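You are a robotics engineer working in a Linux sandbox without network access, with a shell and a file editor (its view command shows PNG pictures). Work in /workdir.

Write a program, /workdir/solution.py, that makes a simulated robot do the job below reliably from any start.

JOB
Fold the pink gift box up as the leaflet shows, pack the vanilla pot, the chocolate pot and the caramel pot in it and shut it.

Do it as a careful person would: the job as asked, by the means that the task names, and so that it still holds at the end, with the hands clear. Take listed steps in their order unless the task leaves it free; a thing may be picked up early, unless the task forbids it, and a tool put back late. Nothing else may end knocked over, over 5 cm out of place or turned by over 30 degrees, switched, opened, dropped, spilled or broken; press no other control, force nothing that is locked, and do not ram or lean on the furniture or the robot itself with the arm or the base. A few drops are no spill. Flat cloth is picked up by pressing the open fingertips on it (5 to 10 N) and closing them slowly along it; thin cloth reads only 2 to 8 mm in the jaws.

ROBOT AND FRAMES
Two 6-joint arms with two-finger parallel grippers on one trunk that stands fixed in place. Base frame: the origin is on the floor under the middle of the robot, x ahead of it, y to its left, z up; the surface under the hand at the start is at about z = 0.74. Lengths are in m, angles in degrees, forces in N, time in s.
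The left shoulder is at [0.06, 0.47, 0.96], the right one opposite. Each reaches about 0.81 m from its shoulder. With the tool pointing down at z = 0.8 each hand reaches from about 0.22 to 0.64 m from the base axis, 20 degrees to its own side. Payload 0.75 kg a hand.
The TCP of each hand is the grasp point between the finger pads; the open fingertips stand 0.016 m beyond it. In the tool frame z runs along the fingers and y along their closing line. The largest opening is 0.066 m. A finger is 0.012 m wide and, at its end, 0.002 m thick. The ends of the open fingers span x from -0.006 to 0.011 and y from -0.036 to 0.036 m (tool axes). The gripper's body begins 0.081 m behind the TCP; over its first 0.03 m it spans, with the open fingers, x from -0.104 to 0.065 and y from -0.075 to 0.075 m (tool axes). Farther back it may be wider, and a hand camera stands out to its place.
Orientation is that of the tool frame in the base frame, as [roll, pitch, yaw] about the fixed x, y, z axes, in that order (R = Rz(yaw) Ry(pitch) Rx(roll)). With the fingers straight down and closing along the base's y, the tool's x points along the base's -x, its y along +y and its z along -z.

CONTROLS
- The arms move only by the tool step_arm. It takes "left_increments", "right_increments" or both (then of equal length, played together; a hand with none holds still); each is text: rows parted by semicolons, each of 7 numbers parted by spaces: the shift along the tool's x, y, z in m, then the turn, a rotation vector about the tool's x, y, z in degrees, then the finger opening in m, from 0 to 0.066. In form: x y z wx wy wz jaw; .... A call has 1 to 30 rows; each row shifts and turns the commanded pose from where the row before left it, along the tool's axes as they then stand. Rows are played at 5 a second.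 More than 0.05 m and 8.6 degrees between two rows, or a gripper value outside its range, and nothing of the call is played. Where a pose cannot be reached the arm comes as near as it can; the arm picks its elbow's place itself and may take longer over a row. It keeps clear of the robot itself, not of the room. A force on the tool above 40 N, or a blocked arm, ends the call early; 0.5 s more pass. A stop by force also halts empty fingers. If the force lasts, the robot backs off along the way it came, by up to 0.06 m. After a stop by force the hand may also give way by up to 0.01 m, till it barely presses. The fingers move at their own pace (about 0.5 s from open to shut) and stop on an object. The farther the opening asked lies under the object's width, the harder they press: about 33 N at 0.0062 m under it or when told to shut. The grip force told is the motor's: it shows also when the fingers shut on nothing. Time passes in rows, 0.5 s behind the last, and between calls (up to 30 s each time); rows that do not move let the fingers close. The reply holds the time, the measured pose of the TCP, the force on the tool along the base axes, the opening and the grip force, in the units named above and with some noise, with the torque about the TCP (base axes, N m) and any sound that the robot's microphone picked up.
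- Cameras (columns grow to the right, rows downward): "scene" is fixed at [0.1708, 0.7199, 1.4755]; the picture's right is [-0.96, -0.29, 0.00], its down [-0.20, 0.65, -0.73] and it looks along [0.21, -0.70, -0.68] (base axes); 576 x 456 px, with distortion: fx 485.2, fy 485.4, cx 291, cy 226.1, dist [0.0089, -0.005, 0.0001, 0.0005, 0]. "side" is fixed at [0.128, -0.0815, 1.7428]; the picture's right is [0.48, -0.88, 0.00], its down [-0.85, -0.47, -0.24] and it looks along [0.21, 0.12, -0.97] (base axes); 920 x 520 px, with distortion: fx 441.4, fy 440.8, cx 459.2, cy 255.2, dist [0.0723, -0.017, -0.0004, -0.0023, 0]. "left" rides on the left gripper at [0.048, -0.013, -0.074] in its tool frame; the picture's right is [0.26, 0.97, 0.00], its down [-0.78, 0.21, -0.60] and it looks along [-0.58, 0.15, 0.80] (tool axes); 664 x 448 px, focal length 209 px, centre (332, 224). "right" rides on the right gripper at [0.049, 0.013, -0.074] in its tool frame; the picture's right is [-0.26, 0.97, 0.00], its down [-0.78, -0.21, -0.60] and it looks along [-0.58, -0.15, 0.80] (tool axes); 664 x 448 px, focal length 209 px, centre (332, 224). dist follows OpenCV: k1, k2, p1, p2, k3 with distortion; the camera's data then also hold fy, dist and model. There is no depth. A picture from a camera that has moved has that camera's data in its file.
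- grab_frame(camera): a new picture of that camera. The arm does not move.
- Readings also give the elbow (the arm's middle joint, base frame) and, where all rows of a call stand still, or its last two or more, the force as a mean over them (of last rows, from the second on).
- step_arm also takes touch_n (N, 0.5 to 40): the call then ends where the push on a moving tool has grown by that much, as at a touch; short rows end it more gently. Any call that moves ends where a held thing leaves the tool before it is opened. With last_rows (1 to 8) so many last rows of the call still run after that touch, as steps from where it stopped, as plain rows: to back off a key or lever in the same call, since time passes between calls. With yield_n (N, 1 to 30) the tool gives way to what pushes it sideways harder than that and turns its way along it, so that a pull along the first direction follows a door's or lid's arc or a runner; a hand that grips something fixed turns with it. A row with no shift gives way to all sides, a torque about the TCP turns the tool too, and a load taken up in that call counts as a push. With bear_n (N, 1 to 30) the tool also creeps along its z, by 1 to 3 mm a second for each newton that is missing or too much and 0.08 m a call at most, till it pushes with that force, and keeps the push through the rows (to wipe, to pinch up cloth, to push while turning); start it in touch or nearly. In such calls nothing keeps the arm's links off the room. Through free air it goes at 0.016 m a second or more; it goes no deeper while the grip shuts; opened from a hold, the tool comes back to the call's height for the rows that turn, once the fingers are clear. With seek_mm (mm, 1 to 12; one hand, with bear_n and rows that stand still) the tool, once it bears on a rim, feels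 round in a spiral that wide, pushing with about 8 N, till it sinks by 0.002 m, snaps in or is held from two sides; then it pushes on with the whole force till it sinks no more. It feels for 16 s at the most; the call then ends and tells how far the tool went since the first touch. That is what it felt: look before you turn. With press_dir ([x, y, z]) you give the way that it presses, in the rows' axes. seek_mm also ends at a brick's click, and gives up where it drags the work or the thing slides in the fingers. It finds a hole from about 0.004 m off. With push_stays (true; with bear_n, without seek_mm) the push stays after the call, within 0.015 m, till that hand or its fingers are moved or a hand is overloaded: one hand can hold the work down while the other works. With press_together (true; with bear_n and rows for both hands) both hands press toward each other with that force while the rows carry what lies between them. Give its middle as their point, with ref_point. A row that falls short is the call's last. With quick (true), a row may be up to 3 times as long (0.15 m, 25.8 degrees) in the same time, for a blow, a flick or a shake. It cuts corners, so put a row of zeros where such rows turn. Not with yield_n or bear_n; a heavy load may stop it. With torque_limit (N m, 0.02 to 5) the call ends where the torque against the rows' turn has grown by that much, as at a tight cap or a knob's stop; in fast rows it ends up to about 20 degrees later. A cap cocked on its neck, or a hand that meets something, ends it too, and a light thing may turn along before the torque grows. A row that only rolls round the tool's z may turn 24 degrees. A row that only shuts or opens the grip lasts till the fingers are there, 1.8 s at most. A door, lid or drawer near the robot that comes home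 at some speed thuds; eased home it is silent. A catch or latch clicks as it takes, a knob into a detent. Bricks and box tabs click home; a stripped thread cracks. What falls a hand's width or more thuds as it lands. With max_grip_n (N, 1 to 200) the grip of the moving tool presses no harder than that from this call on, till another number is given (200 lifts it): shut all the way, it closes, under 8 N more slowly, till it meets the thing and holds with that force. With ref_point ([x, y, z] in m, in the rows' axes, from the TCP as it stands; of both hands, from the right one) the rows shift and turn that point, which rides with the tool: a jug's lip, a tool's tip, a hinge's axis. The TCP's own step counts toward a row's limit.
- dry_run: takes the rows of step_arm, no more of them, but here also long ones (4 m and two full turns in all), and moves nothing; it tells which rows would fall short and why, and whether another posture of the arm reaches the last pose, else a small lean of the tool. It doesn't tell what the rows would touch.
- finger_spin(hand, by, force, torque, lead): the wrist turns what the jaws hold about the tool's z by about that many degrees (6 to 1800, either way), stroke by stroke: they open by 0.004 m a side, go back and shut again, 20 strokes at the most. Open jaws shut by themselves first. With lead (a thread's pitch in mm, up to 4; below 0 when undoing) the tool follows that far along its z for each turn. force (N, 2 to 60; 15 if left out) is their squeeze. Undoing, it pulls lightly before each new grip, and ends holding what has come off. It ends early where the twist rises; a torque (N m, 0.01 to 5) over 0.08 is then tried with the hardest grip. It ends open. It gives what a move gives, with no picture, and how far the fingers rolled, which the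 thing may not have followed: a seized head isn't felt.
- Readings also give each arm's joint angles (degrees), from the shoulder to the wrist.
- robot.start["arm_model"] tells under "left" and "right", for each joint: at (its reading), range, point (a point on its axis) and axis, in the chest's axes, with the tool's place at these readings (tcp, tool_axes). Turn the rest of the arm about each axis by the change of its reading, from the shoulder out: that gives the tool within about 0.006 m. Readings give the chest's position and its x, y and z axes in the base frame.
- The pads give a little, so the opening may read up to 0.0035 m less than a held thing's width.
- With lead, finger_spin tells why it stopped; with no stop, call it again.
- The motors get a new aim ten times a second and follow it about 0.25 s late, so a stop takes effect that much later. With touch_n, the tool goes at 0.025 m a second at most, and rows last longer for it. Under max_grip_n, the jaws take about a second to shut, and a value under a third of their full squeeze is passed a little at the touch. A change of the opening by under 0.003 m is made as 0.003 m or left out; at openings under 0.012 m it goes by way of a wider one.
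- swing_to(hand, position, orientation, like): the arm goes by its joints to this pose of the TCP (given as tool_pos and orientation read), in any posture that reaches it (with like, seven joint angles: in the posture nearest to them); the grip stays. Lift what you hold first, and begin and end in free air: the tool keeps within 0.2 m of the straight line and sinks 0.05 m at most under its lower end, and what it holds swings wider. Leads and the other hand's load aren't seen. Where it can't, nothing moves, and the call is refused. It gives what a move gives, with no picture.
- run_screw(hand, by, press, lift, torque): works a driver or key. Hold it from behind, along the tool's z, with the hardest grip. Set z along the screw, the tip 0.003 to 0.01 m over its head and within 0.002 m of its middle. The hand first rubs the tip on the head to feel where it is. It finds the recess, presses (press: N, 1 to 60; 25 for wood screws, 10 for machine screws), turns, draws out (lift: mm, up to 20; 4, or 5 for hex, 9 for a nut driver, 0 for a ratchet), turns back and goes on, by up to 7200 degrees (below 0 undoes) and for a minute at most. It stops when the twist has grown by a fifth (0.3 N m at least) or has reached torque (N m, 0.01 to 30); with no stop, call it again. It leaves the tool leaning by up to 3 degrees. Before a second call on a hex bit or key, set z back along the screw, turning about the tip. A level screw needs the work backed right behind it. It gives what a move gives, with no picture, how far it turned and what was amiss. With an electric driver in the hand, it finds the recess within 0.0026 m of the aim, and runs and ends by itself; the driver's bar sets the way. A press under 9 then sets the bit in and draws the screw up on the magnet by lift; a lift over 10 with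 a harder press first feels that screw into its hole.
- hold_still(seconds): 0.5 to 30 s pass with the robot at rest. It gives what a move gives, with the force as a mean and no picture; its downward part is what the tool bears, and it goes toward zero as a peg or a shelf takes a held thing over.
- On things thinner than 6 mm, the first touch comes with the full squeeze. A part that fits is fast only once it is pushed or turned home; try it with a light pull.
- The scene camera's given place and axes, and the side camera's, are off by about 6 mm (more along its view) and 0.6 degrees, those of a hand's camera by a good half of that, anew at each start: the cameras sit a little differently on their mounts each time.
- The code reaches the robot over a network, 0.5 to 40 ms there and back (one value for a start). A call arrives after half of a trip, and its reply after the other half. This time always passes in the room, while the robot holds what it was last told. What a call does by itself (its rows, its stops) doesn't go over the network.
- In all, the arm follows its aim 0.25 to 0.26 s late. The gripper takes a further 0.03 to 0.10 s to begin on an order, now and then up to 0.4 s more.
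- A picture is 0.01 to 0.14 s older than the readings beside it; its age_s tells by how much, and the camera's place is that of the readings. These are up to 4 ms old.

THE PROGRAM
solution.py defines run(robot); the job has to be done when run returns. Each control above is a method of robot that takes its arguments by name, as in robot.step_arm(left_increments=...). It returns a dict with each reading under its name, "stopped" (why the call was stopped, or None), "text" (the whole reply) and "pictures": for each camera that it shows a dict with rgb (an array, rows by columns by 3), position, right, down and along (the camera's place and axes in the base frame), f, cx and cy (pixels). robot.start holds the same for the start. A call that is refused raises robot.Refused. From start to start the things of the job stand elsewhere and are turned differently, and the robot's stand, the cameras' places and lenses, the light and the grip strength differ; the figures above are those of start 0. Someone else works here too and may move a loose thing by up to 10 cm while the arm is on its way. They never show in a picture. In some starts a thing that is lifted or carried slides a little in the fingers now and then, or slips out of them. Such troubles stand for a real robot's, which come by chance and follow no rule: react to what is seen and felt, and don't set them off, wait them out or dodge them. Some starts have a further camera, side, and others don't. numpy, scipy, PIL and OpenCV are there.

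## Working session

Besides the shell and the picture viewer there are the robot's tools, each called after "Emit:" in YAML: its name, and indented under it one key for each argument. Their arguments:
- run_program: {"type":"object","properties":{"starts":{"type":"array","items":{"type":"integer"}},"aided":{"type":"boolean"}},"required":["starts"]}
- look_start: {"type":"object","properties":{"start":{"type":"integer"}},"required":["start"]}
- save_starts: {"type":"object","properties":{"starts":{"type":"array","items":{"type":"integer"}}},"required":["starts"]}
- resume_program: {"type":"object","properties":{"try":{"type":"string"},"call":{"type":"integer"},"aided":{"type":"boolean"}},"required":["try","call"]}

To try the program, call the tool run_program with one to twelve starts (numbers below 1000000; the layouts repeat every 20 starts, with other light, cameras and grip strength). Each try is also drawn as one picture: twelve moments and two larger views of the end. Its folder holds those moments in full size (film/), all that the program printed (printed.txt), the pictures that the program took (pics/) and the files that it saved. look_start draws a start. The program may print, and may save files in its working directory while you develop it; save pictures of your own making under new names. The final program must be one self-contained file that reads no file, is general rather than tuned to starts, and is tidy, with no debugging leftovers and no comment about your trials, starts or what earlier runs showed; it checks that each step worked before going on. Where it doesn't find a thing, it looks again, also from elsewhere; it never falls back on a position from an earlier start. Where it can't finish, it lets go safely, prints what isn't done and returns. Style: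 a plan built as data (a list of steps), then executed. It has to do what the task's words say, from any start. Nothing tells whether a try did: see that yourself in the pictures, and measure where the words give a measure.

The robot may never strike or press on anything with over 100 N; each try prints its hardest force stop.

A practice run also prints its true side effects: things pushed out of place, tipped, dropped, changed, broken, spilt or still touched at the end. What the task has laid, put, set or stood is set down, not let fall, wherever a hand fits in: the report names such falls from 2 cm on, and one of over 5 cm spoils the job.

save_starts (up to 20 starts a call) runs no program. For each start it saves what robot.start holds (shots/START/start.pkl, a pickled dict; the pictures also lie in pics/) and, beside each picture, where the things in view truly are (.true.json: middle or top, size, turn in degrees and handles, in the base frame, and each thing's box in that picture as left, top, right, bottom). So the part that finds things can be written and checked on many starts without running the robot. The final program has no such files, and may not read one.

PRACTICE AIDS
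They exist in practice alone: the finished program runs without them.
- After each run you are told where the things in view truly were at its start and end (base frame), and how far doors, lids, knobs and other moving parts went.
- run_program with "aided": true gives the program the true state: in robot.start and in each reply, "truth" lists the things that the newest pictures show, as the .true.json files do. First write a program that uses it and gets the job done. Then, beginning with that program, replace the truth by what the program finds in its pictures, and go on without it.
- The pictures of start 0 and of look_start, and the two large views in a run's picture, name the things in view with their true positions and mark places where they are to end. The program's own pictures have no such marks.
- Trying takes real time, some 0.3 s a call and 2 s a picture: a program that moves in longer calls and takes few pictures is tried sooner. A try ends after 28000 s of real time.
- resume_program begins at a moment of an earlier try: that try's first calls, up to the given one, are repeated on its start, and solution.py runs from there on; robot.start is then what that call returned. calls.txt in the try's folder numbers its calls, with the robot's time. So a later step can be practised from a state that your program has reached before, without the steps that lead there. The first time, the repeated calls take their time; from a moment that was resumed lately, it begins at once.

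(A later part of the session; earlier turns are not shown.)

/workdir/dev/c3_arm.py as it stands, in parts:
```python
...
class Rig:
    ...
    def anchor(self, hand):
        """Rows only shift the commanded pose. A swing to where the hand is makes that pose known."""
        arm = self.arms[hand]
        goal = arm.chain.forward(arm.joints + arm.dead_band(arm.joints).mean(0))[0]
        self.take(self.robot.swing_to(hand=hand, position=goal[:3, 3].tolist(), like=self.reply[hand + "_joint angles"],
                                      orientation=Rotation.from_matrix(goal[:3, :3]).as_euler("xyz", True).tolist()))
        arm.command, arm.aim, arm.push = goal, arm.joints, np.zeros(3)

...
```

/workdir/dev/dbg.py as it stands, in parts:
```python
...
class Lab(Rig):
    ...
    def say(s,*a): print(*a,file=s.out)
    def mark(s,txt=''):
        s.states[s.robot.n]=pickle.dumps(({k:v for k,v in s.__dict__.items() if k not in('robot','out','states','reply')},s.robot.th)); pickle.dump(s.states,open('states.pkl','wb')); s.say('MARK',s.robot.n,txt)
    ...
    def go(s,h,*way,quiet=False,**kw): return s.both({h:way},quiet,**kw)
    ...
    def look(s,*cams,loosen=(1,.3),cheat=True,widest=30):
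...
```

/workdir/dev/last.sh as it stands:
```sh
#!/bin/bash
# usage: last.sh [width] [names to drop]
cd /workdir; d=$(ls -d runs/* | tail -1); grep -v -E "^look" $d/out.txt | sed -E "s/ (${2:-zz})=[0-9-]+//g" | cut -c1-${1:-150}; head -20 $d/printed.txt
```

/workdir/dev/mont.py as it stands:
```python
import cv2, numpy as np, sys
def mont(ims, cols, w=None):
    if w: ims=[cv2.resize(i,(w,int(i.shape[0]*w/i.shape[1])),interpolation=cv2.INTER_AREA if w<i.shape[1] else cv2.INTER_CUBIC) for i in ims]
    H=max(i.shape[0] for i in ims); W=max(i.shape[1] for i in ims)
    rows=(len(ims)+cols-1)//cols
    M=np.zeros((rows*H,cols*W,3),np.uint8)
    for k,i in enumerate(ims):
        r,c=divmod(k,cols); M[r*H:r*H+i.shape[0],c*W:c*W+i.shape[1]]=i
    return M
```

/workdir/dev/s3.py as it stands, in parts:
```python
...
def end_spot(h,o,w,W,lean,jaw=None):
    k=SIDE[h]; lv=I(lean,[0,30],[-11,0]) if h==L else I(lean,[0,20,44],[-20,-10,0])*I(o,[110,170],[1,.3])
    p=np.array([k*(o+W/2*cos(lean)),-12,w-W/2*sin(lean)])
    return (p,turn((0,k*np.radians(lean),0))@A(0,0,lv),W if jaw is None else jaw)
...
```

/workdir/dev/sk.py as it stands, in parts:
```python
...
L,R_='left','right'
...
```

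```bash
cd /workdir; cat dev/c2_vision.py; grep -n -A14 -E "^def (drag|jaws|tips)" dev/sk.py; cat dev/off.py dev/show.py
```

```text
from c1_model import *


# ---------------------------------------------------------------- seeing

class Picture:
    """One camera picture, with the arms' state at that moment."""

    def __init__(self, camera, data, joints, jaws):
        self.camera, self.rgb, self.joints, self.jaws = camera, data["rgb"], joints, jaws
        axes = Rotation.from_matrix(np.c_[data["right"], data["down"], data["along"]]).as_matrix()
        self.told = frame(data["position"], axes)
        self.focal = np.array([data["f"], data.get("fy", data["f"])])
        self.centre = np.array([data["cx"], data["cy"]]) - 0.5
        self.lens = data.get("dist", np.zeros(5))
        self.size = np.array(self.rgb.shape[1::-1])
        red, green, blue = cv2.split(np.log(cv2.GaussianBlur(self.rgb.astype(np.float32), (0, 0), 0.7) + 8))
        self.light = (red + green + blue) / 3
        self.hue = cv2.merge([red - green, blue - green])
        self.pink = self.pinkness()

    def pinkness(self):
        """0 to 1 for each pixel, scaled to the card's colour in this picture."""
        magenta, blue = self.hue.sum(2), self.hue[..., 1]
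        sure = (magenta > 0.25) & (blue > 0.03) & (self.hue[..., 0] > 0.1) & (self.light > 4.2)
        level = np.median(magenta[sure]) if sure.sum() > 200 else 0.45
        return np.clip((magenta + 0.1) / (0.85 * level + 0.1), 0, 1).astype(np.float32)

    def project(self, pose, points):
        local = apply(inv(pose), points)
        depth = local[..., 2]
        x, y = np.moveaxis(np.clip(local[..., :2] / np.maximum(depth, 1e-3)[..., None], -30, 30), -1, 0)
        k1, k2, p1, p2, _ = self.lens
        r2 = np.minimum(x * x + y * y, 2.5)
        gain = 1 + k1 * r2 + k2 * r2 * r2
        bent = np.stack([x * gain + 2 * p1 * x * y + p2 * (r2 + 2 * x * x),
                         y * gain + 2 * p2 * x * y + p1 * (r2 + 2 * y * y)], -1)
        return bent * self.focal + self.centre, depth

    def ray(self, pose, pixels):
        matrix = np.array([[self.focal[0], 0, self.centre[0]], [0, self.focal[1], self.centre[1]], [0, 0, 1]])
        flat = cv2.undistortPoints(np.array(pixels, float).reshape(-1, 1, 2), matrix, np.array(self.lens, float))
        return np.c_[flat[:, 0], np.ones(len(flat))] @ pose[:3, :3].T

    def fill(self, mask, pose, points, value=1):
        """Paint the convex hull of the points, cut off in front of the lens."""
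        depth = apply(inv(pose), points)[:, 2] - 0.008
        ahead, behind = depth > 0, depth <= 0
        if ahead.any():
            share = depth[ahead][:, None] / (depth[ahead][:, None] - depth[behind])
            cuts = points[ahead][:, None] + share[..., None] * (points[behind] - points[ahead][:, None])
            pixels = self.project(pose, np.vstack([points[ahead], cuts.reshape(-1, 3)]))[0]
            cv2.fillConvexPoly(mask, cv2.convexHull(np.round(pixels).astype(np.int32)), value)


def sample(image, pixels, outside=0.0):
    pixels = np.asarray(pixels, np.float32)
    shape = pixels.shape[:-1]
    pixels = pixels.reshape(shape[0], -1, 2)
    values = cv2.remap(image, pixels, None, cv2.INTER_LINEAR, borderMode=cv2.BORDER_CONSTANT, borderValue=outside)
    return values.reshape(shape + image.shape[2:])


def strongest(score, offsets, window):
    """Sub-pixel place and height of the best peak in each row, near ones preferred."""
    rows = np.arange(len(score))[:, None]
    near = np.exp(-0.5 * (offsets / (0.7 * window[:, None])) ** 2) * (np.abs(offsets) <= window[:, None])
    best = (score * near).argmax(1)[:, None]
    around = np.clip(best + np.arange(-3, 4), 0, len(offsets) - 1)
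    peak = score[rows, around].max(1)
    weight = np.maximum(score[rows, around] - 0.5 * peak[:, None], 0) + 1e-9
    return (weight * offsets[around]).sum(1) / weight.sum(1), peak


class Tracker:
    """One Gaussian estimate of the box's place and folds, the joints' offsets and the cameras' mounts."""
    BOX, FOLDS = np.arange(6), np.arange(6, 22)
    OFFSETS = {"left": np.arange(22, 28), "right": np.arange(28, 34)}
    PLAY = {"left": np.arange(34, 40), "right": np.arange(40, 46)}
    MOUNT = {name: np.arange(46, 52) + 6 * i for i, name in enumerate(("left", "right", "scene", "side"))}
    PLAY_SPREAD = np.r_[[0.6 * MM] * 3, np.radians([0.15] * 3)]

    def __init__(self, chains):
        self.chains, self.pots = chains, []
        self.x, spread = np.zeros(70), np.full(70, 1e-4)
        self.x[2], spread[2] = TABLE_Z, 1 * MM
        for hand in HANDS:
            spread[self.OFFSETS[hand]] = np.radians([0.9, 0.6, 0.9, 1.8, 2.0, 2.0])
            spread[self.PLAY[hand]] = self.PLAY_SPREAD
            spread[self.MOUNT[hand]] = np.r_[[3.5 * MM] * 3, np.radians([0.25] * 3)]
        for name in ("scene", "side"):
            spread[self.MOUNT[name]] = np.r_[5 * MM, 5 * MM, 12 * MM, np.radians([0.5] * 3)]
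        self.cov = np.diag(spread ** 2)

    # ---- what is believed

    def box(self):
        return frame(self.x[:3], turn((0, 0, self.x[5])) @ turn((self.x[3], self.x[4], 0)))

    def desk(self):
        """The box's frame as it would lie flat on the table."""
        return frame(self.x[:3], turn((0, 0, self.x[5])))

    def poses(self):
        return panel_poses(self.box(), self.x[self.FOLDS])

    def angle(self, name):
        return np.degrees(self.x[5 + INDEX[name]])

    def doubt(self, name):
        return np.degrees(np.sqrt(self.cov[5 + INDEX[name], 5 + INDEX[name]]))

    def tool(self, hand, joints):
        return self.chains[hand].forward(joints + self.x[self.OFFSETS[hand]])[0] @ nudge(self.x[self.PLAY[hand]])

    def eye(self, picture):
        name = picture.camera
        if name not in HANDS:
            return picture.told @ nudge(self.x[self.MOUNT[name]])
        mount = inv(self.chains[name].forward(picture.joints[name])[0]) @ picture.told
        return self.tool(name, picture.joints[name]) @ mount @ nudge(self.x[self.MOUNT[name]])

    # ---- changing the belief by hand

    def reset(self, indices, spread, values=None):
        self.cov[indices, :] = self.cov[:, indices] = 0
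        self.cov[indices, indices] = np.square(spread)
        if values is not None:
            self.x[indices] = values

    def expect(self, name, angle, spread):
        self.reset(5 + INDEX[name], np.radians(spread), np.radians(angle))

    def loosen(self, shift_mm, turn_deg):
        self.cov[[0, 1, 5], [0, 1, 5]] += np.square([shift_mm * MM, shift_mm * MM, np.radians(turn_deg)])

    # ---- measuring

    def clear_view(self, picture):
        """1 where neither an arm nor a pot can be in the picture."""
        eye, mask = self.eye(picture), np.zeros(picture.size[::-1], np.uint8)
        for hand in HANDS:
            tool, jaw = self.tool(hand, picture.joints[hand]), (0, picture.jaws[hand] / 2, 0)
            parts = [(part + jaw) * (1, s, 1) for part in (FINGER, CARRIAGE) for s in (-1, 1)]
            for part in parts + (BODY[:1] if hand == picture.camera else BODY):
                picture.fill(mask, eye, apply(tool, part))
            if hand != picture.camera:
                points = self.chains[hand].forward(picture.joints[hand] + self.x[self.OFFSETS[hand]])[1]
                cube = corners(*[(-0.033, 0.033)] * 3)
                for a, b in ((1, 2), (2, 4), (4, 5)):
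                    picture.fill(mask, eye, np.vstack([points[a] + cube, points[b] + cube]))
        for pot in self.pots:
            picture.fill(mask, eye, pot)
        return (1 - cv2.dilate(mask, np.ones((7, 7), np.uint8))).astype(np.float32)

    def rims_in_view(self, picture, only=None):
        """The visible border points: place, pixel, way across the edge, panel, and whether card lies behind."""
        eye, poses = self.eye(picture), self.poses()
        keep = np.ones(len(RIM_PANEL), bool) if only is None else only[RIM_PANEL]
        panel, joined, pose = RIM_PANEL[keep], RIM_JOINED[keep], poses[RIM_PANEL[keep]]
        point = np.einsum("nij,nj->ni", pose[:, :3, :3], RIM_POINT[keep]) + pose[:, :3, 3]
        out, normal = np.einsum("nij,nj->ni", pose[:, :3, :3], RIM_OUT[keep]), pose[:, :3, 2]
        sight = unit(eye[:3, 3] - point)
        facing = (sight * normal).sum(1)
        other = poses[joined][:, :3, 2]
        flat = (joined >= 0) & ((normal * other).sum(1) > np.cos(np.radians(25)))
        hollow = (joined >= 0) & (facing > 0) & ((sight * other).sum(1) > 0)
        hits = ray_hits(poses, eye[:3, 3], point - out * MM)
        hits[panel, np.arange(len(panel))] = np.inf
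        point = point + np.sign(facing)[:, None] * normal * CARD / 2
        pixel, depth = picture.project(eye, point)
        along = unit(picture.project(eye, point + np.cross(out, normal) * MM)[0] - pixel)
        across = np.c_[along[:, 1], -along[:, 0]]
        across *= np.sign(((picture.project(eye, point + out * MM)[0] - pixel) * across).sum(1))[:, None]
        seen = (~flat & ~hollow & (hits.min(0) > 1) & (np.abs(facing) > 0.05) & (depth > 0.02)
                & (np.abs(pixel - picture.size / 2) < picture.size / 2 - 3).all(1))
        point, pixel, across, panel, depth = (a[seen] for a in (point, pixel, across, panel, depth))
        if not seen.any():
            return point, pixel, across, panel, np.zeros(0, bool)
        beyond = eye[:3, 3] + picture.ray(eye, pixel + 3 * across) * depth[:, None]
        return point, pixel, across, panel, np.isfinite(ray_hits(poses, eye[:3, 3], beyond).min(0))

    @staticmethod
    def edge_scores(picture, clear, pixel, across, on_card, offsets):
        """How much each place along each search line looks like a border of the card."""
        step = offsets[1] - offsets[0]
        gap = int(round(2.5 / step))
        wide = offsets[0] + step * (np.arange(len(offsets) + gap) - gap / 2)
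        line = pixel[:, None] + wide[None, :, None] * across[:, None]
        side = np.c_[across[:, 1], -across[:, 0]][:, None] * 1.5
        pink, light = (sum(sample(image, line + k * side) for k in (-1, 0, 1)) / 3
                       for image in (picture.pink, picture.light))
        free = sample(clear, line) > 0.99
        usable = free[:, gap:] & free[:, :-gap]
        colour = np.maximum(pink[:, :-gap] - pink[:, gap:], 0)
        shade = np.abs(light[:, :-gap] - light[:, gap:]) * (pink[:, :-gap] > 0.55)
        return np.where(on_card[:, None], np.tanh(shade * 5), colour) * usable, usable

    @staticmethod
    def leverage(picture, eye, point, across):
        """Rows that turn a twist of the point into its shift in pixels across the edge."""
        pixel = picture.project(eye, point)[0]
        slope = np.stack([((picture.project(eye, point + d * 1e-5)[0] - pixel) * across).sum(1) / 1e-5
                          for d in np.eye(3)], 1)
        return np.c_[np.cross(point, slope), slope]

    def box_rows(self, picture, point, across, panel):
        name, eye, poses = picture.camera, self.eye(picture), self.poses()
        lever = self.leverage(picture, eye, point, across)
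        rows = np.zeros((len(point), len(self.x)))
        rows[:, :3] = lever[:, 3:]
        rows[:, 3:6] = lever @ twists_of(self.desk())[3:].T
        for i, fold in enumerate(PANELS[1:], 1):
            axis = poses[i][:3, :3] @ fold.axis
            rows[:, 5 + i] = lever @ np.r_[axis, np.cross(apply(poses[i], fold.pivot), axis)] * CARRIES[i, panel]
        rows[:, self.MOUNT[name]] = -lever @ twists_of(eye).T
        if name in HANDS:
            tool, points, axes = self.chains[name].forward(picture.joints[name] + self.x[self.OFFSETS[name]])
            rows[:, self.OFFSETS[name]] = -lever @ np.c_[axes, np.cross(points, axes)].T
            rows[:, self.PLAY[name]] = -lever @ twists_of(tool).T
        return rows

    def window(self, rows, cov, widest):
        return np.clip(2.5 * np.sqrt(((rows @ cov) * rows).sum(1)), 3, widest)

    def measure_box(self, picture, cov, widest):
        point, pixel, across, panel, on_card = self.rims_in_view(picture)
        if not len(point):
            return np.zeros((0, len(self.x))), np.zeros(0), np.zeros(0), np.zeros(0)
        rows = self.box_rows(picture, point, across, panel)
        window = self.window(rows, cov, widest)
        offsets = np.arange(-np.ceil(window.max()), np.ceil(window.max()) + 0.1, 0.5)
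        score, usable = self.edge_scores(picture, picture.clear, pixel, across, on_card, offsets)
        shift, peak = strongest(score, offsets, window)
        open_view = usable[:, len(offsets) // 2]
        weight = (peak > 0.25) * np.where(on_card, 0.5, 1.0) * np.minimum(peak * 2, 1)
        picture.found = (panel[open_view], ((weight > 0) & (np.abs(shift) < 2))[open_view], pixel[open_view])
        return rows, shift, weight, window

    def measure_fingers(self, picture, cov, widest):
        """The fingers' own edges tell how the hand's camera sits on its mount."""
        hand = picture.camera
        eye, tool = self.eye(picture), self.tool(hand, picture.joints[hand])
        share = np.linspace(0, 1, 10)[:, None]
        jaw = np.array([0, picture.jaws[hand] / 2, 0])
        parts = [(((a + share * (b - a)) + jaw) * (1, s, 1), np.tile((b - a) * (1, s, 1), (10, 1)),
                  np.tile((jaw + (2 * MM, 4 * MM, -8 * MM)) * (1, s, 1), (10, 1)))
                 for a, b in FINGER_EDGES for s in (-1, 1)]
        point, along, core = (np.vstack(column) for column in zip(*parts))
        pixel = picture.project(eye, apply(tool, point))[0]
        along = unit(picture.project(eye, apply(tool, point + along * 0.01))[0] - pixel)
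        across = np.c_[along[:, 1], -along[:, 0]]
        across *= np.sign(((pixel - picture.project(eye, apply(tool, core))[0]) * across).sum(1))[:, None]
        rows = np.zeros((len(point), len(self.x)))
        rows[:, self.MOUNT[hand]] = -self.leverage(picture, eye, apply(tool, point), across) @ twists_of(eye).T
        window = self.window(rows, cov, widest)
        offsets = np.arange(-np.ceil(window.max()), np.ceil(window.max()) + 0.1, 0.5)
        red = cv2.GaussianBlur(picture.rgb[..., 0].astype(np.float32), (0, 0), 0.6)
        inner, outer = (sample(red, pixel[:, None] + (offsets + d)[None, :, None] * across[:, None]) for d in (-1, 1))
        shift, peak = strongest(np.maximum(outer - inner, 0), offsets, window)
        return rows, shift, (peak > 25) * 2.0, window

    def fit(self, pictures, measure, widths):
        """Iterated, outlier-proof update of the belief from the edges that measure finds."""
        prior, cov = self.x.copy(), self.cov.copy()
        scale = np.sqrt(np.diag(cov))
        known = inv(cov / np.outer(scale, scale))
        for widest in widths:
            rows, shift, weight, window = (np.concatenate(c) for c in zip(*(measure(p, cov, widest) for p in pictures)))
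            rows, change = rows * scale, np.zeros(len(scale))
            for tightness in (1.0, 0.7, 0.45, 0.3, 0.3, 0.3):
                slack = np.maximum(window * tightness, 0.8)
                trust = weight / (1 + ((shift - rows @ change) / slack) ** 2) ** 2 / (4 * slack ** 2)
                total = known + rows.T @ (rows * trust[:, None])
                change = np.linalg.solve(total, rows.T @ (trust * shift) - known @ ((self.x - prior) / scale))
            self.x = self.x + change * scale
        self.cov = inv(total) * np.outer(scale, scale)
        self.cov = (self.cov + self.cov.T) / 2

    def seat_camera(self, picture):
        self.fit([picture], self.measure_fingers, (20, 10, 5, 3, 3))

    def update(self, pictures, widest=30):
        for picture in pictures:
            if picture.camera in HANDS:
                self.reset(self.PLAY[picture.camera], self.PLAY_SPREAD, 0)
            picture.clear = self.clear_view(picture)
        widths = [w for w in (45, 45, 30, 30, 20, 20, 12, 12, 7, 5, 3, 3, 3) if w <= widest]
        self.fit(pictures, self.measure_box, widths)
5:def drag(b,x=.343,y=.155,yaw=-90,f=7):
6-    P={L:([-185,15,0],A(0,0,5)),R_:([185,15,0],A(0,15,10))}
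7-    up=lambda h,w,j=0,f=0:(np.add(P[h][0],(0,0,w)),P[h][1],j,f)
8-    b.both({h:[up(h,100,66)] for h in P},free=True,quiet=True)
9-    b.look(L,R_)
10-    b.both({h:[up(h,15)] for h in P},free=True,quiet=True)
11-    b.both({h:[up(h,12)] for h in P},free=True,quiet=True)
12-    b.both({h:[up(h,1.5),up(h,1.5,0,f)] for h in P},step=.006)
13-    tr=b.tracker; D=tr.desk(); G=frame((x,y,D[2,3]),turn((0,0,np.radians(yaw))))
14-    loc={h:inv(D)@b.tip(h) for h in P}
15-    n=int(distance(D,G,.005,1.5))+1
16-    def push(h): return unit((G@loc[h]-D@loc[h])[:3,3])*.7*f-UP*f
17-    b.both({h:[Spot(between(D,G,k/n)@loc[h],0,push(h)) for k in range(0,n+1)]+[Spot(G@loc[h],0,-UP*f)] for h in P})
18-    a,c=b.tip(L)[:3,3],b.tip(R_)[:3,3]; d=c-a; m=(a+c)/2; yaw=np.arctan2(d[1],d[0]); m=m-turn((0,0,yaw))@(0,.015,0)
19-    tr.reset([0,1,5],[.003,.003,.03],[m[0],m[1],yaw]); b.say('guess',m*1000,np.degrees(yaw))
--
62:def jaws(b,h,jaw,n=1,**kw):
63-    a=b.arms[h]; a.jaw=jaw*MM
64-    b.take(b.robot.step_arm(**{h+'_increments':'; '.join(["0 0 0 0 0 0 %.4f"%a.jaw]*n)},**kw))
65-def pry3(b,h,at,out,yaw,ell,th,P=6,grip=200,lean=2.5,lean2=0,W=66,gap=3.5,ws=(58,52,46)):
66-    o3=np.array([*out,0.]); S=lambda o,z,f=0:finger(at,out,yaw,o,z,lean,W,f,lean2); C=lambda t:corner(b,h,at,out,t)
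67-    b.settle(h,S(ell+gap,50)); b.look(h,loosen=(2,1))
68-    b.settle(h,S(ell+gap,8))
69-    b.go(h,S(ell+gap,0),S(ell+gap,0,8),step=.004,quiet=True); o,z=C('press')
70-    b.go(h,S(ell+gap,z,P),quiet=True); C('P')
71-    for w in ws: jaws(b,h,w,max_grip_n=grip); C('close')
72-    a=b.arms[h]; T=b.tip(h); D=b.tracker.desk()
73-    k=(b.tracker.tool(h,a.aim)@TIP)[:3,3]-T[:3,3]; k[2]=0; T=frame(k)@T
74-    for t0 in range(0,th,15):
75-        b.go(h,*[Spot(frame(D[:3,:3]@(o3*(cos(t)-1)+UP*sin(t))*ell*MM)@T,None,b.F(-.1*o3)) for t in range(t0+3,t0+16,3)],quiet=True); C('arc')
76-    T=b.tip(h); b.go(h,Spot(T,.066),Spot(frame(D[:3,:3]@(o3*5+UP*10)*MM)@T),Spot(frame(D[:3,:3]@(o3*10+UP*70)*MM)@T),quiet=True); C('off')
--
125:def tips(b,h,at,out,t):
126-    T=inv(b.tracker.desk())@b.tip(h); y=T[:3,1]*np.sign(T[:3,1]@out); a=b.arms[h]; p=[(T[:3,3]+s*y*a.width/2)/MM-[*at,0] for s in (-1,1)]
127-    b.say(b.robot.n,t,'in %.1f,%.1f out %.1f,%.1f'%(p[0]@out,p[0][2],p[1]@out,p[1][2]),'F %.0f,%.0f,%.0f'%tuple(b.tracker.desk()[:3,:3].T@a.force),'j%.1f/%.0f'%(a.width/MM,a.grip),'|',b.robot.angles())
128-    return p
129-def stroke3(b,h,at,out,yaw,roll,grip=8,press=14,Wo=66,gap=2.5,a0=-1.3,part=15):
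130-    out=np.array([*out,0.]); heel=np.array([*at,1.5])+out*(gap-Wo-2); C=lambda t:tips(b,h,at,out,t)
131-    def S(W,a,lift=0,jaw=None,f=0,slip=0):
132-        y=out*cos(a)+UP*sin(a); Q=turn(np.cross(out,UP)*np.radians(a))
133-        return (heel+out*slip+y*(2+W/2)+lift*UP,Q@A(yaw),W if jaw is None else jaw,f)
134-    b.settle(h,S(Wo,a0,45,jaw=66),n=1); b.look(h,loosen=(3,1.5))
135-    b.settle(h,S(Wo,a0,8),n=2)
136-    b.go(h,S(Wo,a0,0),S(Wo,a0,-1.5,f=press),step=.004,quiet=True); C('press')
137-    jaws(b,h,Wo-22,n=4,max_grip_n=grip); C('pinch')
138-    W=b.arms[h].width/MM; sl=(Wo-W)/2
139-    for a in np.arange(0,roll,part):
from dbg import *
from sk import L,R_,cos,sin,UP
class Off(Lab):
    def __init__(s,run,call,pose=None):
        st,th=pickle.loads(pickle.load(open(glob.glob(f'/workdir/runs/{run}*/states.pkl')[0],'rb'))[call]); s.__dict__.update(st)
        if pose: s.tracker.x[[0,1,5]]=pose[0],pose[1],np.radians(pose[2])
        s.q={h:np.radians([50,10,84,0,86,50]) for h in HANDS}
    def chk(s,h,p,R,jaw,angles,lim=4,skip=('f-','f+')):
        T=frame(np.array(p)*MM,R); q,miss=s.chains[h].posture(s.tracker.desk()@T@inv(TIP))
        B=s.tracker.desk()@T@inv(TIP); xm=min(apply(B,pts)[:,0].min() for pts in parts(jaw*MM).values())
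        return 'miss %.0f q %s xmin %.0f '%(miss/MM,','.join('%.0f'%a for a in np.degrees(q)),xm/MM)+' '.join(clearance(T,jaw*MM,angles,lim,skip))
def hands_gap(Ta,ja,Tb,jb):
    """rough least distance (mm) between the two hands"""
    best=(1e9,)
    for na,pa in parts(ja*MM).items():
        for nb,pb in parts(jb*MM).items():
            a,b=apply(Ta@inv(TIP),pa),apply(Tb@inv(TIP),pb); d=(a[:,None]-b[None]).reshape(-1,3)
            g=ConvexHull(d).equations[:,3].max()/MM
            best=min(best,(round(g),na,nb))
    return best

def margin(tip,jaw,angles,skip=()):
    P=panel_poses(np.eye(4),np.radians([angles.get(p.name,0) for p in PANELS[1:]])); T=tip@inv(TIP); best=(99,)
    for n,pts in parts(jaw*MM).items():
        E=HULL(n,jaw,pts)
        if n[0]!='f': best=min(best,(apply(T,pts)[:,2].min()/MM,n,'table'))
        for p,g,pose in zip(PANELS,GRID,P):
            if n[0]=='f' and p.name in skip: continue
            best=min(best,((apply(inv(T)@pose,g)@E[:,:3].T+E[:,3]).max(1).min()/MM-.75,n,p.name))
    return best
_h={}
def HULL(n,jaw,pts):
    if (n,jaw) not in _h: _h[n,jaw]=np.unique(ConvexHull(pts).equations.round(6),axis=0)
    return _h[n,jaw]
def reach(b,h,T):
    """IK miss, wrist distance, joint angles"""
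    q,miss=b.chains[h].posture(b.tracker.desk()@T@inv(TIP)); return miss/MM,np.degrees(q)
class Fast:
    """quick margins against a fixed box state"""
    def __init__(s,angles,skip=()):
        P=panel_poses(np.eye(4),np.radians([angles.get(p.name,0) for p in PANELS[1:]]))
        s.all=np.vstack([apply(q,g) for q,g in zip(P,GRID)]); s.id=np.concatenate([[i]*len(g) for i,g in enumerate(GRID)])
        s.keep=~np.isin(s.id,[INDEX[n] for n in skip])
    def __call__(s,tip,jaw):
        T=tip@inv(TIP); loc=apply(inv(T),s.all); near=(np.abs(loc[:,0]+.02)<.11)&(np.abs(loc[:,1])<.1)&(loc[:,2]<.04)&(loc[:,2]>-.21); best=(25,'','')
        for n,pts in parts(jaw*MM).items():
            E=HULL(n,jaw,pts); W=apply(T,pts)/MM; k=near&s.keep if n[0]=='f' else near
            if n[0]!='f':
                best=min(best,(W[:,2].min(),n,'table'))
                if W[:,0].max()>235: best=min(best,(np.maximum(W[:,2]-55,255-W[:,0]).min(),n,'pots'))
            if k.any():
                d=(loc[k]@E[:,:3].T+E[:,3]).max(1); i=d.argmin(); best=min(best,(d[i]/MM-.75,n,short(PANELS[s.id[k][i]].name)))
        return best
def joints_ok(b,h,T,jaw):
    miss,q=reach(b,h,T); B=b.tracker.desk()@T@inv(TIP); xm=min(apply(B,pts)[:,0].min() for pts in parts(jaw*MM).values())/MM
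    return miss<.5 and abs(q[4])>14 and abs(q[3])<165 and abs(q[5])<165 and q[1]<65 and xm>182,q.round().astype(int).tolist(),round(xm)
import sys,glob,cv2,numpy as np,os
sys.path.insert(0,'/workdir/dev')
from mont import mont
# usage: show.py [run|last] cols width idx...
a=sys.argv[1:]; run=sorted(glob.glob('/workdir/runs/*'))[-1] if a[0]=='last' else '/workdir/runs/'+a[0]
fs=sorted(f for f in glob.glob(run+'/pics/*.png') if not os.path.basename(f).startswith('000'))
if len(a)>3:
    if a[3].isalpha(): fs=[f for f in fs if a[3] in f]; a=a[:3]+a[4:]
if len(a)>3: fs=[fs[int(i)] for i in a[3:]]
ims=[]
for f in fs:
    i=cv2.imread(f)
    if 'left' in f or 'right' in f: i=cv2.rotate(i,cv2.ROTATE_180)
    i=np.clip((i/255.)**.8*255,0,255).astype(np.uint8)
    cv2.putText(i,os.path.basename(f)[:-4],(5,20),0,.6,(0,255,0),2); ims.append(i)
cv2.imwrite('/workdir/dev/t.png',mont(ims,int(a[1]),int(a[2]))); print(run,len(fs))
```

```bash
cd /workdir; ls runs/052*; ls runs/052*/film; cat runs/052*/out.txt | cut -c1-220; tail -5 runs/052*/calls.txt | cut -c1-300
```

```text
calls.txt
film
film.png
joints.txt
out.txt
printed.txt
solution.py
states.pkl
00_429s.png
01_429s.png
02_453s.png
03_453s.png
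04_453s.png
05_478s.png
06_478s.png
07_503s.png
08_503s.png
09_503s.png
10_513s.png
11_513s.png
214 r 195,-12,142 e -0.5,0.8,2.2 F -7,5,-1 j0.0/22 | 351,172,741 -91 t0 B=92 F=86 lbe=90 lfe=84 li=24 lo=2 lt=1 lw=12 L=-33 ri=25 rt=1
215 r 195,-12,72 e -1.5,1.6,1.2 F -2,1,3 j0.0/22 | 351,172,741 -91 t0 B=92 lbe=90 lfe=84 li=24 lo=2 lt=1 lw=12 rfe=88 ri=25 ro=41 rt=1
221 r 102,-12,58 e -0.9,-0.4,1.8 F 6,-4,4 j54.1/1 | 351,172,741 -91 t0 lbe=90 lfe=84 lo=2 lt=1 lw=12 rbe=89 rfe=88 ri=56 ro=80 rt=12
222 r 93,-12,53 e -0.2,-0.4,-0.1 F 7,-4,3 j46.2/0 | 351,172,741 -91 t0 lbe=90 lfe=84 lo=2 lt=1 lw=12 rbe=89 rfe=89 ri=73 ro=84 rt=14
223 r 88,-12,48 e -0.5,-0.2,0.6 F 8,-3,2 j41.5/0 | 351,172,741 -91 t0 lbe=90 lfe=84 li=24 lo=2 lt=1 lw=12 rbe=89 rfe=89 ri=86 ro=90 rt=13
MARK 223 
224 r 88,-12,41 e -1.8,0.6,4.2 F 11,-5,4 j38.4/0 | 351,172,741 -91 t0 lbe=89 lfe=84 li=24 lo=2 lt=1 lw=12 rbe=90 rfe=90 ri=98 ro=90 rt=11
225 r 91,-12,35 e -0.6,0.6,4.0 F 12,-5,3 j35.4/0 | 351,172,741 -91 t0 lbe=89 lfe=84 li=24 lo=1 lt=1 lw=12 rbe=90 rfe=91 ri=112 ro=90 rt=14
226 r 94,-12,28 e -1.4,0.8,-1.4 F 1,0,2 j27.2/0 | 352,172,741 -91 t0 lbe=89 lfe=84 li=24 lo=1 lt=1 lw=12 rbe=92 rfe=91 ri=132 ro=90 rt=13
227 r 96,-12,23 e -2.4,0.5,0.1 F -11,5,-4 j23.5/0 | 352,172,741 -91 t0 lbe=89 lfe=84 li=24 lo=1 lt=1 lw=12 rbe=92 rfe=91 ri=140 ro=90 rt=13
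STOP stopped in row 2 (right hand): the held thing left the tool; the commanded pose is now the measured one
228 r 100,-12,20 e -3.4,1.6,3.1 F 8,-2,1 j16.3/2 | 352,172,741 -91 t0 lbe=90 lfe=84 li=24 lo=1 lt=1 lw=12 rbe=90 rfe=90 ri=137 ro=90 rt=24
MARK 228 
224 508.4 s step_arm
225 509.5 s step_arm
226 510.4 s step_arm
227 511.7 s step_arm
228 513.5 s step_arm
```

```bash
cd /workdir; cat > solution.py <<'E'
import sys; sys.path.insert(0,'/workdir/dev')
from s3 import *
def run(robot):
    b=Lab(robot,('052',228)); h=R_
    b.anchor(h)
    b.look(h,L)
    b.go(h,end_spot(h,93,20,14,0),step=.006)
    b.go(h,end_spot(h,97,19,10,0),step=.006)
    b.go(h,end_spot(h,100,18,6,0,0),end_spot(h,100,18,6,0,0),end_spot(h,100,18,6,0,0))
    b.say(b.reply['text'][-700:])
    b.look(h,L); b.mark()
    b.go(h,end_spot(h,100,18,6,0,24),end_spot(h,100,110,6,0,24))
    b.look(h,L,'scene')
E
```

```text
(no output)
```

Emit:
resume_program:
  try: "052_start6"
  call: 228
  aided: true

```text
start 6: the program ran to its end; ended at 520 s after 12 calls; force stops 0; side effects: gift box left back ear is still touched; picture: runs/053_start6/film.png
truly, at the start (base frame, m): pink gift box middle [0.35, 0.163, 0.741], turned -108.0 degrees; vanilla pot middle [0.341, -0.184, 0.771], turned -87.0 degrees; pink gift box inside top [0.354, 0.161, 0.742], turned -108.0 degrees; chocolate pot middle [0.428, -0.161, 0.771], turned -75.0 degrees; caramel pot middle [0.515, -0.138, 0.771], turned -63.0 degrees; pink gift box front wall middle [0.275, 0.187, 0.741], turned to 0.0 degrees (shut 90.0, open 0.0); pink gift box back wall middle [0.425, 0.138, 0.741], turned to -0.0 degrees (shut 90.0, open 0.0); pink gift box right outer wall middle [0.308, 0.035, 0.741], turned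 to -0.0 degrees (shut 90.0, open 0.0); pink gift box right front ear middle [0.237, 0.068, 0.741], turned to -0.0 degrees (shut 90.0, open 0.0); pink gift box right back ear middle [0.384, 0.019, 0.741], turned to 0.0 degrees (shut 90.0, open 0.0); pink gift box right wall top middle [0.299, 0.007, 0.741], turned to -0.0 degrees (shut 90.0, open 0.0); pot board middle [0.428, -0.161, 0.745], turned -75.0 degrees; pink gift box right inner wall middle [0.289, -0.022, 0.741], turned to -0.0 degrees (shut 90.0, open 0.0); pink gift box lid middle [0.499, 0.113, 0.741], turned to -0.0 degrees (shut 90.0, open 0.0); pink gift box left outer wall middle [0.392, 0.29, 0.741], turned to -0.0 degrees (shut 90.0, open 0.0); pink gift box right lid wing middle [0.463, 0.001, 0.741], turned to 0.0 degrees (shut 90.0, open 0.0)
truly, at the end (base frame, m): pink gift box middle [0.355, 0.17, 0.741], turned -89.0 degrees; vanilla pot middle [0.341, -0.184, 0.771], turned -87.0 degrees; pink gift box inside top [0.359, 0.17, 0.742], turned -89.0 degrees; chocolate pot middle [0.428, -0.161, 0.771], turned -75.0 degrees; caramel pot middle [0.515, -0.138, 0.771], turned -63.0 degrees; pink gift box left back ear middle [0.382, 0.275, 0.767], turned to 87.7 degrees (shut 90.0, open 0.0); pink gift box left front ear middle [0.324, 0.276, 0.769], turned to 83.7 degrees (shut 90.0, open 0.0); pink gift box left outer wall middle [0.354, 0.304, 0.741], turned to 0.7 degrees (shut 90.0, open 0.0); pink gift box right inner wall middle [0.356, 0.053, 0.802], turned to 78.9 degrees (shut 90.0, open 0.0); pink gift box left wall top middle [0.354, 0.335, 0.742], turned to 0.8 degrees (shut 90.0, open 0.0); pink gift box left lid wing middle [0.427, 0.289, 0.843], turned to 11.9 degrees (shut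 90.0, open 0.0); pink gift box right wall top middle [0.357, 0.029, 0.787], turned to 23.3 degrees (shut 90.0, open 0.0); pink gift box left inner wall middle [0.353, 0.362, 0.754], turned to 24.2 degrees (shut 90.0, open 0.0); pink gift box right front ear middle [0.326, 0.066, 0.769], turned to 88.1 degrees (shut 90.0, open 0.0); pink gift box right lid wing middle [0.433, 0.053, 0.841], turned to 0.1 degrees (shut 90.0, open 0.0); pink gift box right outer wall middle [0.356, 0.047, 0.763], turned to 51.7 degrees (shut 90.0, open 0.0)
truly, parts that move: pink gift box front wall turns from 90 (shut) to 0 (open) degrees: 0 at the start, 0 to 86.4 on the way, 86.4 at the end; pink gift box back wall turns from 90 (shut) to 0 (open) degrees: -0 at the start, -0 to 92.2 on the way, 92.2 at the end; pink gift box right outer wall turns from 90 (shut) to 0 (open) degrees: -0 at the start, -0 to 90.5 on the way, 51.7 at the end; pink gift box right front ear turns from 90 (shut) to 0 (open) degrees: -0 at the start, -0 to 91.3 on the way, 88.1 at the end; pink gift box right back ear turns from 90 (shut) to 0 (open) degrees: 0 at the start, 0 to 91.7 on the way, 89.9 at the end; pink gift box right wall top turns from 90 (shut) to 0 (open) degrees: -0 at the start, -0 to 51.3 on the way, 23.3 at the end; pink gift box right inner wall turns from 90 (shut) to 0 (open) degrees: -0 at the start, -0 to 139.5 on the way, 78.9 at the end; pink gift box lid turns from 90 (shut) to 0 (open) degrees: -0 at the start, -33.3 to -0 on the way, -33.3 at the end
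```

```bash
cd /workdir; dev/last.sh 200; python dev/show.py last 3 600
```

```text
232 r 100,-12,20 e -0.8,3.5,3.6 F -7,2,-0 j14.6/4 | 353,172,741 -91 t0 lbe=89 lfe=84 li=24 lo=1 lt=1 lw=12 rbe=90 rfe=90 ri=136 ro=90 rt=28
233 r 102,-12,19 e -1.5,4.0,4.4 F -17,7,-0 j10.9/5 | 353,173,741 -91 t0 lbe=89 lfe=84 li=24 lo=1 lt=1 lw=12 rbe=90 rfe=90 ri=133 ro=90 rt=37
234 r 103,-12,18 e -0.2,3.7,4.5 F -7,5,-1 j5.1/28 | 353,173,741 -91 t0 lbe=90 lfe=84 li=24 lo=1 lt=1 lw=12 rbe=90 rfe=90 ri=128 ro=90 rt=51
, -0.05, 1.2]
left_torque: [0.13, 0.2, 0.0]
left_gripper_width: 0.001
left_grasp_force: 28.1
left_joint angles: [37.3, 17.3, 0.0, 129.3, -21.9, 20.6, -121.8]
left_elbow: [0.1761, 0.381, 1.229]
right_tool_pos: [0.341, 0.0626, 0.7787]
right_orientation: [177.8, 17.4, 172.9]
right_wrist_force: [4.8, 6.9, -0.6]
right_mean force: [5.53, 12.38, -0.06]
right_torque: [-0.23, -0.07, 0.02]
right_gripper_width: 0.0051
right_grasp_force: 28.4
right_joint angles: [67.5, 60.2, 0.0, 47.0, -17.5, 66.9, 80.3]
right_elbow: [0.171, -0.202, 1.058]
right joints allow a turn about the tool's z of: [90.0, -250.0]
chest position: [-0.0002, 0.0, 0.9601]
chest axes: [[1.0, 0.0, 0.0], [0.0, 1.0, 0.0], [0.0, 0.0, 1.0]]
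MARK 236 
237 r 103,-12,110 e 2.8,1.5,-0.4 F -1,1,-4 j24.1/0 | 355,170,741 -89 t0 lbe=88 lfe=84 li=24 lo=1 lt=1 lw=12 rfe=88 ri=79 ro=52 rt=23
/workdir/runs/053_start6 7
```

View /workdir/dev/t.png

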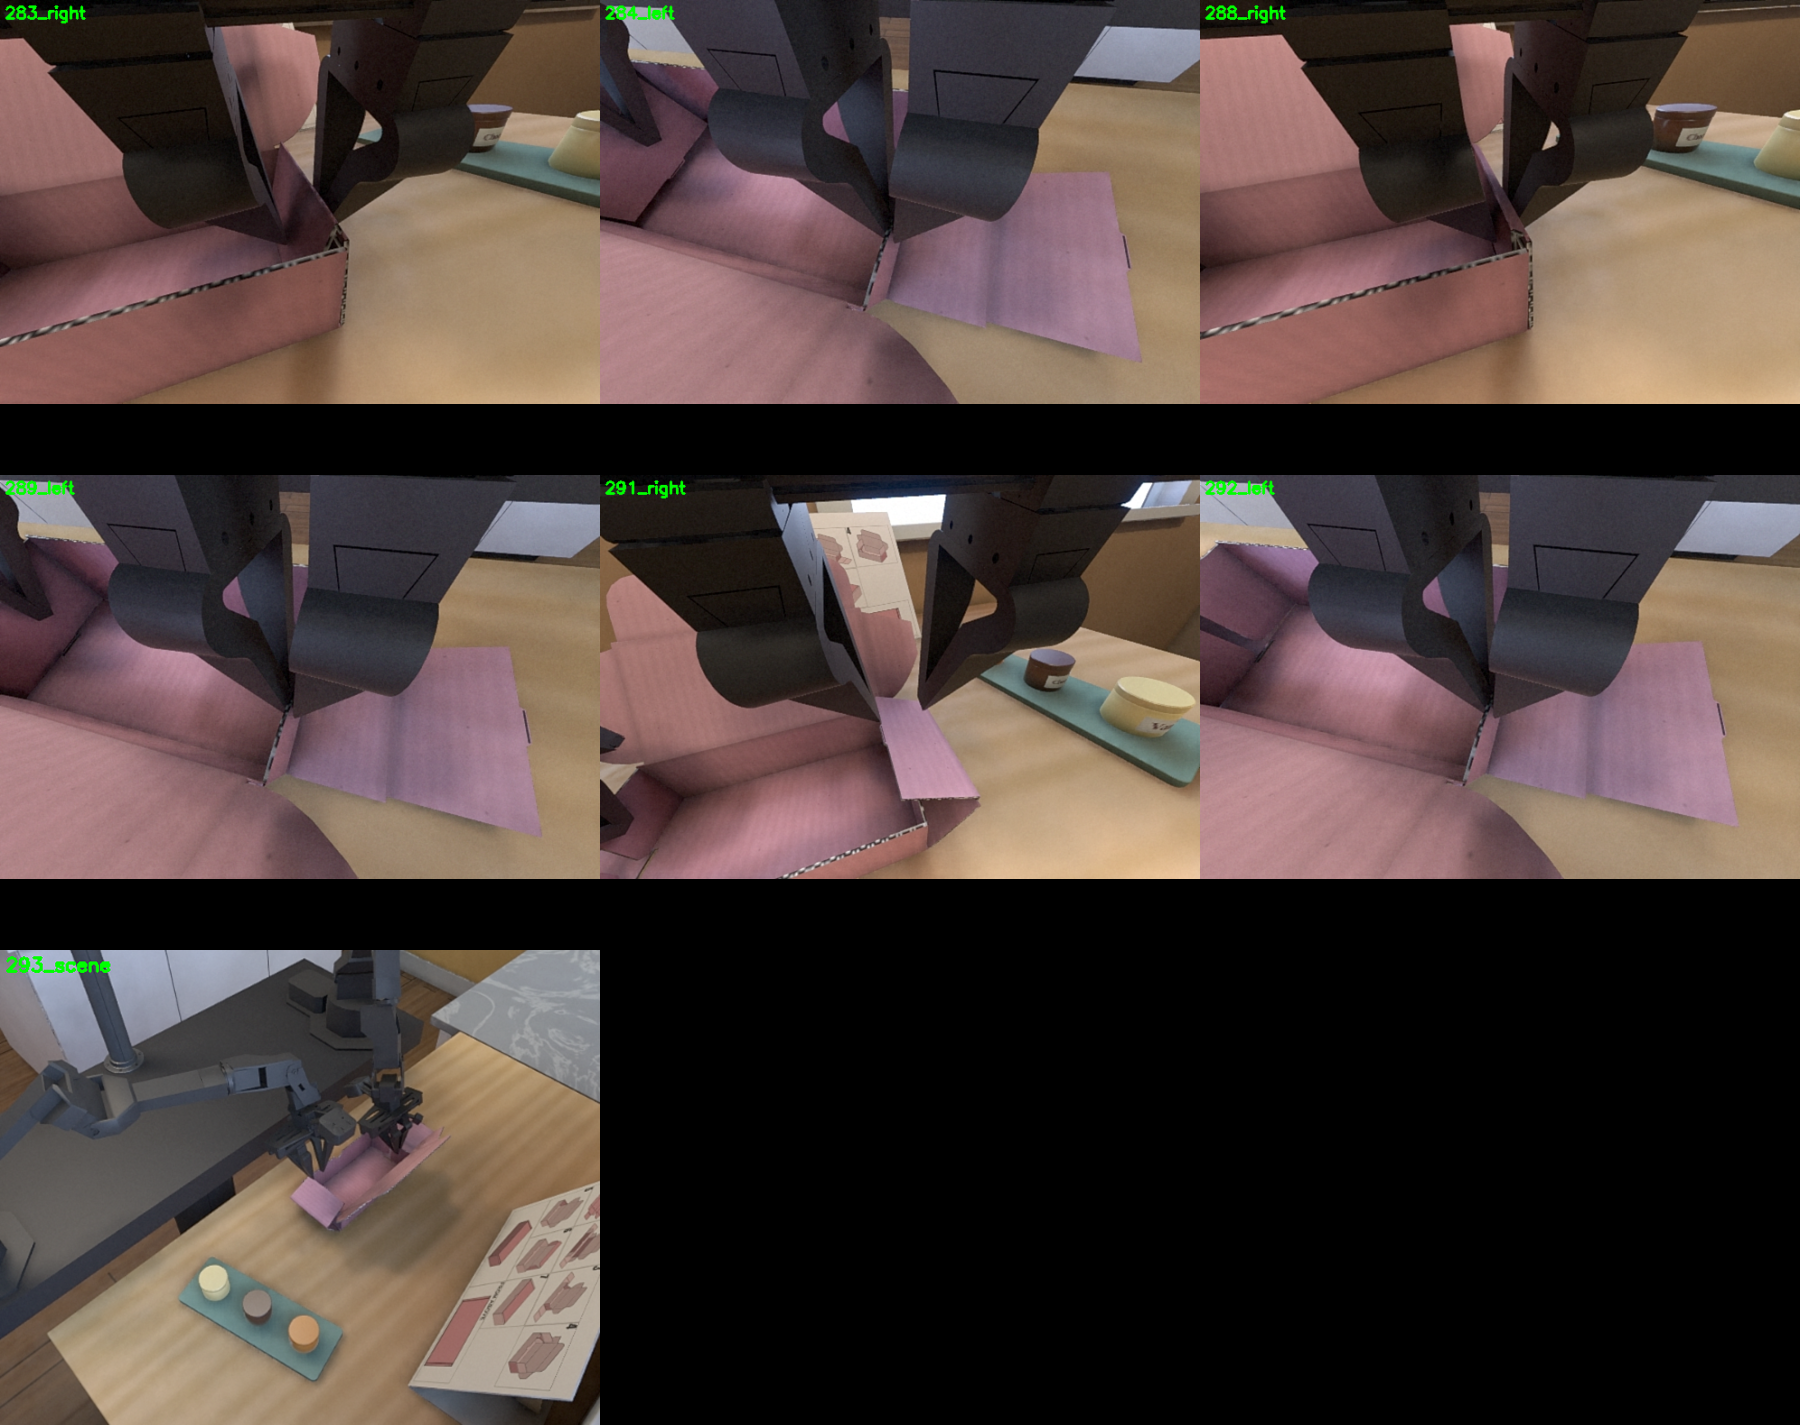

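```bash
cd /workdir; cat > solution.py <<'E'
import sys; sys.path.insert(0,'/workdir/dev')
from s3 import *
def run(robot):
    b=Lab(robot,('053',236)); h=R_
    for w,f in ((20,3),(18,6),(16,9),(14,12),(12,15)):
        b.go(h,end_spot(h,100,w,6,0,0)+(f,),step=.002)
    b.say(b.reply['text'][:300])
    b.look(h,L); b.mark()
    b.go(h,end_spot(h,100,14,6,0,24),end_spot(h,100,110,6,0,24))
    b.look(h,L)
E
```

```text
(no output)
```

Emit:
resume_program:
  try: "053_start6"
  call: 236
  aided: true

```text
start 6: the program ran to its end; ended at 526 s after 10 calls; force stops 0; side effects: gift box left back ear is still touched; picture: runs/054_start6/film.png
truly, at the start (base frame, m): pink gift box middle [0.35, 0.163, 0.741], turned -108.0 degrees; vanilla pot middle [0.341, -0.184, 0.771], turned -87.0 degrees; pink gift box inside top [0.354, 0.161, 0.742], turned -108.0 degrees; chocolate pot middle [0.428, -0.161, 0.771], turned -75.0 degrees; caramel pot middle [0.515, -0.138, 0.771], turned -63.0 degrees; pink gift box front wall middle [0.275, 0.187, 0.741], turned to 0.0 degrees (shut 90.0, open 0.0); pink gift box back wall middle [0.425, 0.138, 0.741], turned to -0.0 degrees (shut 90.0, open 0.0); pink gift box right outer wall middle [0.308, 0.035, 0.741], turned to -0.0 degrees (shut 90.0, open 0.0); pink gift box right front ear middle [0.237, 0.068, 0.741], turned to -0.0 degrees (shut 90.0, open 0.0); pink gift box right back ear middle [0.384, 0.019, 0.741], turned to 0.0 degrees (shut 90.0, open 0.0); pink gift box right wall top middle [0.299, 0.007, 0.741], turned to -0.0 degrees (shut 90.0, open 0.0); pot board middle [0.428, -0.161, 0.745], turned -75.0 degrees; pink gift box right inner wall middle [0.289, -0.022, 0.741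], turned to -0.0 degrees (shut 90.0, open 0.0); pink gift box lid middle [0.499, 0.113, 0.741], turned to -0.0 degrees (shut 90.0, open 0.0); pink gift box left outer wall middle [0.392, 0.29, 0.741], turned to -0.0 degrees (shut 90.0, open 0.0); pink gift box right lid wing middle [0.463, 0.001, 0.741], turned to 0.0 degrees (shut 90.0, open 0.0)
truly, at the end (base frame, m): pink gift box middle [0.356, 0.171, 0.741], turned -89.0 degrees; vanilla pot middle [0.341, -0.184, 0.771], turned -87.0 degrees; pink gift box inside top [0.36, 0.171, 0.742], turned -89.0 degrees; chocolate pot middle [0.428, -0.161, 0.771], turned -75.0 degrees; caramel pot middle [0.515, -0.138, 0.771], turned -63.0 degrees; pink gift box left back ear middle [0.382, 0.275, 0.767], turned to 87.6 degrees (shut 90.0, open 0.0); pink gift box left front ear middle [0.322, 0.276, 0.77], turned to 83.7 degrees (shut 90.0, open 0.0); pink gift box left outer wall middle [0.354, 0.305, 0.741], turned to 0.6 degrees (shut 90.0, open 0.0); pink gift box right inner wall middle [0.357, 0.055, 0.799], turned to 79.0 degrees (shut 90.0, open 0.0); pink gift box left wall top middle [0.354, 0.335, 0.742], turned to 0.8 degrees (shut 90.0, open 0.0); pink gift box left lid wing middle [0.427, 0.289, 0.843], turned to 11.9 degrees (shut 90.0, open 0.0); pink gift box right wall top middle [0.357, 0.03, 0.787], turned to 29.4 degrees (shut 90.0, open 0.0); pink gift box left inner wall middle [0.353, 0.362, 0.754], turned to 24.2 degrees (shut 90.0, open 0.0); pink gift box right front ear middle [0.325, 0.066, 0.77], turned to 88.1 degrees (shut 90.0, open 0.0); pink gift box right lid wing middle [0.433, 0.054, 0.841], turned to 0.1 degrees (shut 90.0, open 0.0); pink gift box right outer wall middle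 [0.357, 0.048, 0.763], turned to 51.8 degrees (shut 90.0, open 0.0)
truly, parts that move: pink gift box front wall turns from 90 (shut) to 0 (open) degrees: 0 at the start, 0 to 0 on the way, 0 at the end; pink gift box back wall turns from 90 (shut) to 0 (open) degrees: -0 at the start, -0 to -0 on the way, -0 at the end; pink gift box right outer wall turns from 90 (shut) to 0 (open) degrees: -0 at the start, -0 to 90.5 on the way, 51.8 at the end; pink gift box right front ear turns from 90 (shut) to 0 (open) degrees: -0 at the start, -0 to 90.1 on the way, 88.1 at the end; pink gift box right back ear turns from 90 (shut) to 0 (open) degrees: 0 at the start, 0 to 90.1 on the way, 90 at the end; pink gift box right wall top turns from 90 (shut) to 0 (open) degrees: -0 at the start, -0 to 54.8 on the way, 29.4 at the end; pink gift box right inner wall turns from 90 (shut) to 0 (open) degrees: -0 at the start, -0 to 137 on the way, 79 at the end; pink gift box lid turns from 90 (shut) to 0 (open) degrees: -0 at the start, -0 to -0 on the way, -0 at the end
```

```bash
cd /workdir; dev/last.sh 200 'li|lo|lt|lw'
```

```text
237 r 103,-12,20 e 1.1,2.6,2.8 F 11,-5,8 j5.1/28 | 353,173,741 -91 t0 lbe=89 lfe=84 rbe=90 rfe=90 ri=126 ro=90 rt=53
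238 r 103,-12,18 e 0.8,2.8,4.6 F 4,-2,19 j5.1/28 | 353,173,741 -91 t0 lbe=90 lfe=84 rbe=90 rfe=90 ri=126 ro=90 rt=53
239 r 103,-12,16 e 0.6,2.9,6.5 F 16,-8,23 j5.1/28 | 353,173,741 -91 t0 lbe=90 lfe=84 rbe=90 rfe=90 ri=126 ro=90 rt=54
240 r 103,-12,14 e 0.5,3.1,8.5 F 8,-4,27 j5.1/28 | 353,173,741 -91 t0 lbe=90 lfe=84 rbe=90 rfe=90 ri=125 ro=90 rt=54
241 r 103,-12,12 e 0.2,3.2,10.3 F 17,-8,32 j5.1/28 | 353,173,741 -91 t0 lbe=90 lfe=84 rbe=90 rfe=90 ri=125 ro=90 rt=55
clock: 523.1
left_tool_pos: [0.3617, 0.2728, 0.7861]
left_orientation: [177.1, -15.7, 1.6]
left_wrist_force: [2.0, 0.7, 0.5]
left_torque: [0.05, 0.03, 0.04]
left_gripper_width: 0.001
left_grasp_force: 28.1
left_joint angles: [37.3, 17.3, 0.0, 129.4, -21.9, 20.6, -121.9]
left_elbow: [0.176, 0.381, 1.
MARK 243 
244 r 103,-12,110 e 2.2,2.5,-0.7 F -1,1,-4 j24.1/0 | 356,171,741 -89 t0 lbe=88 lfe=84 rfe=88 ri=79 ro=52 rt=29
```

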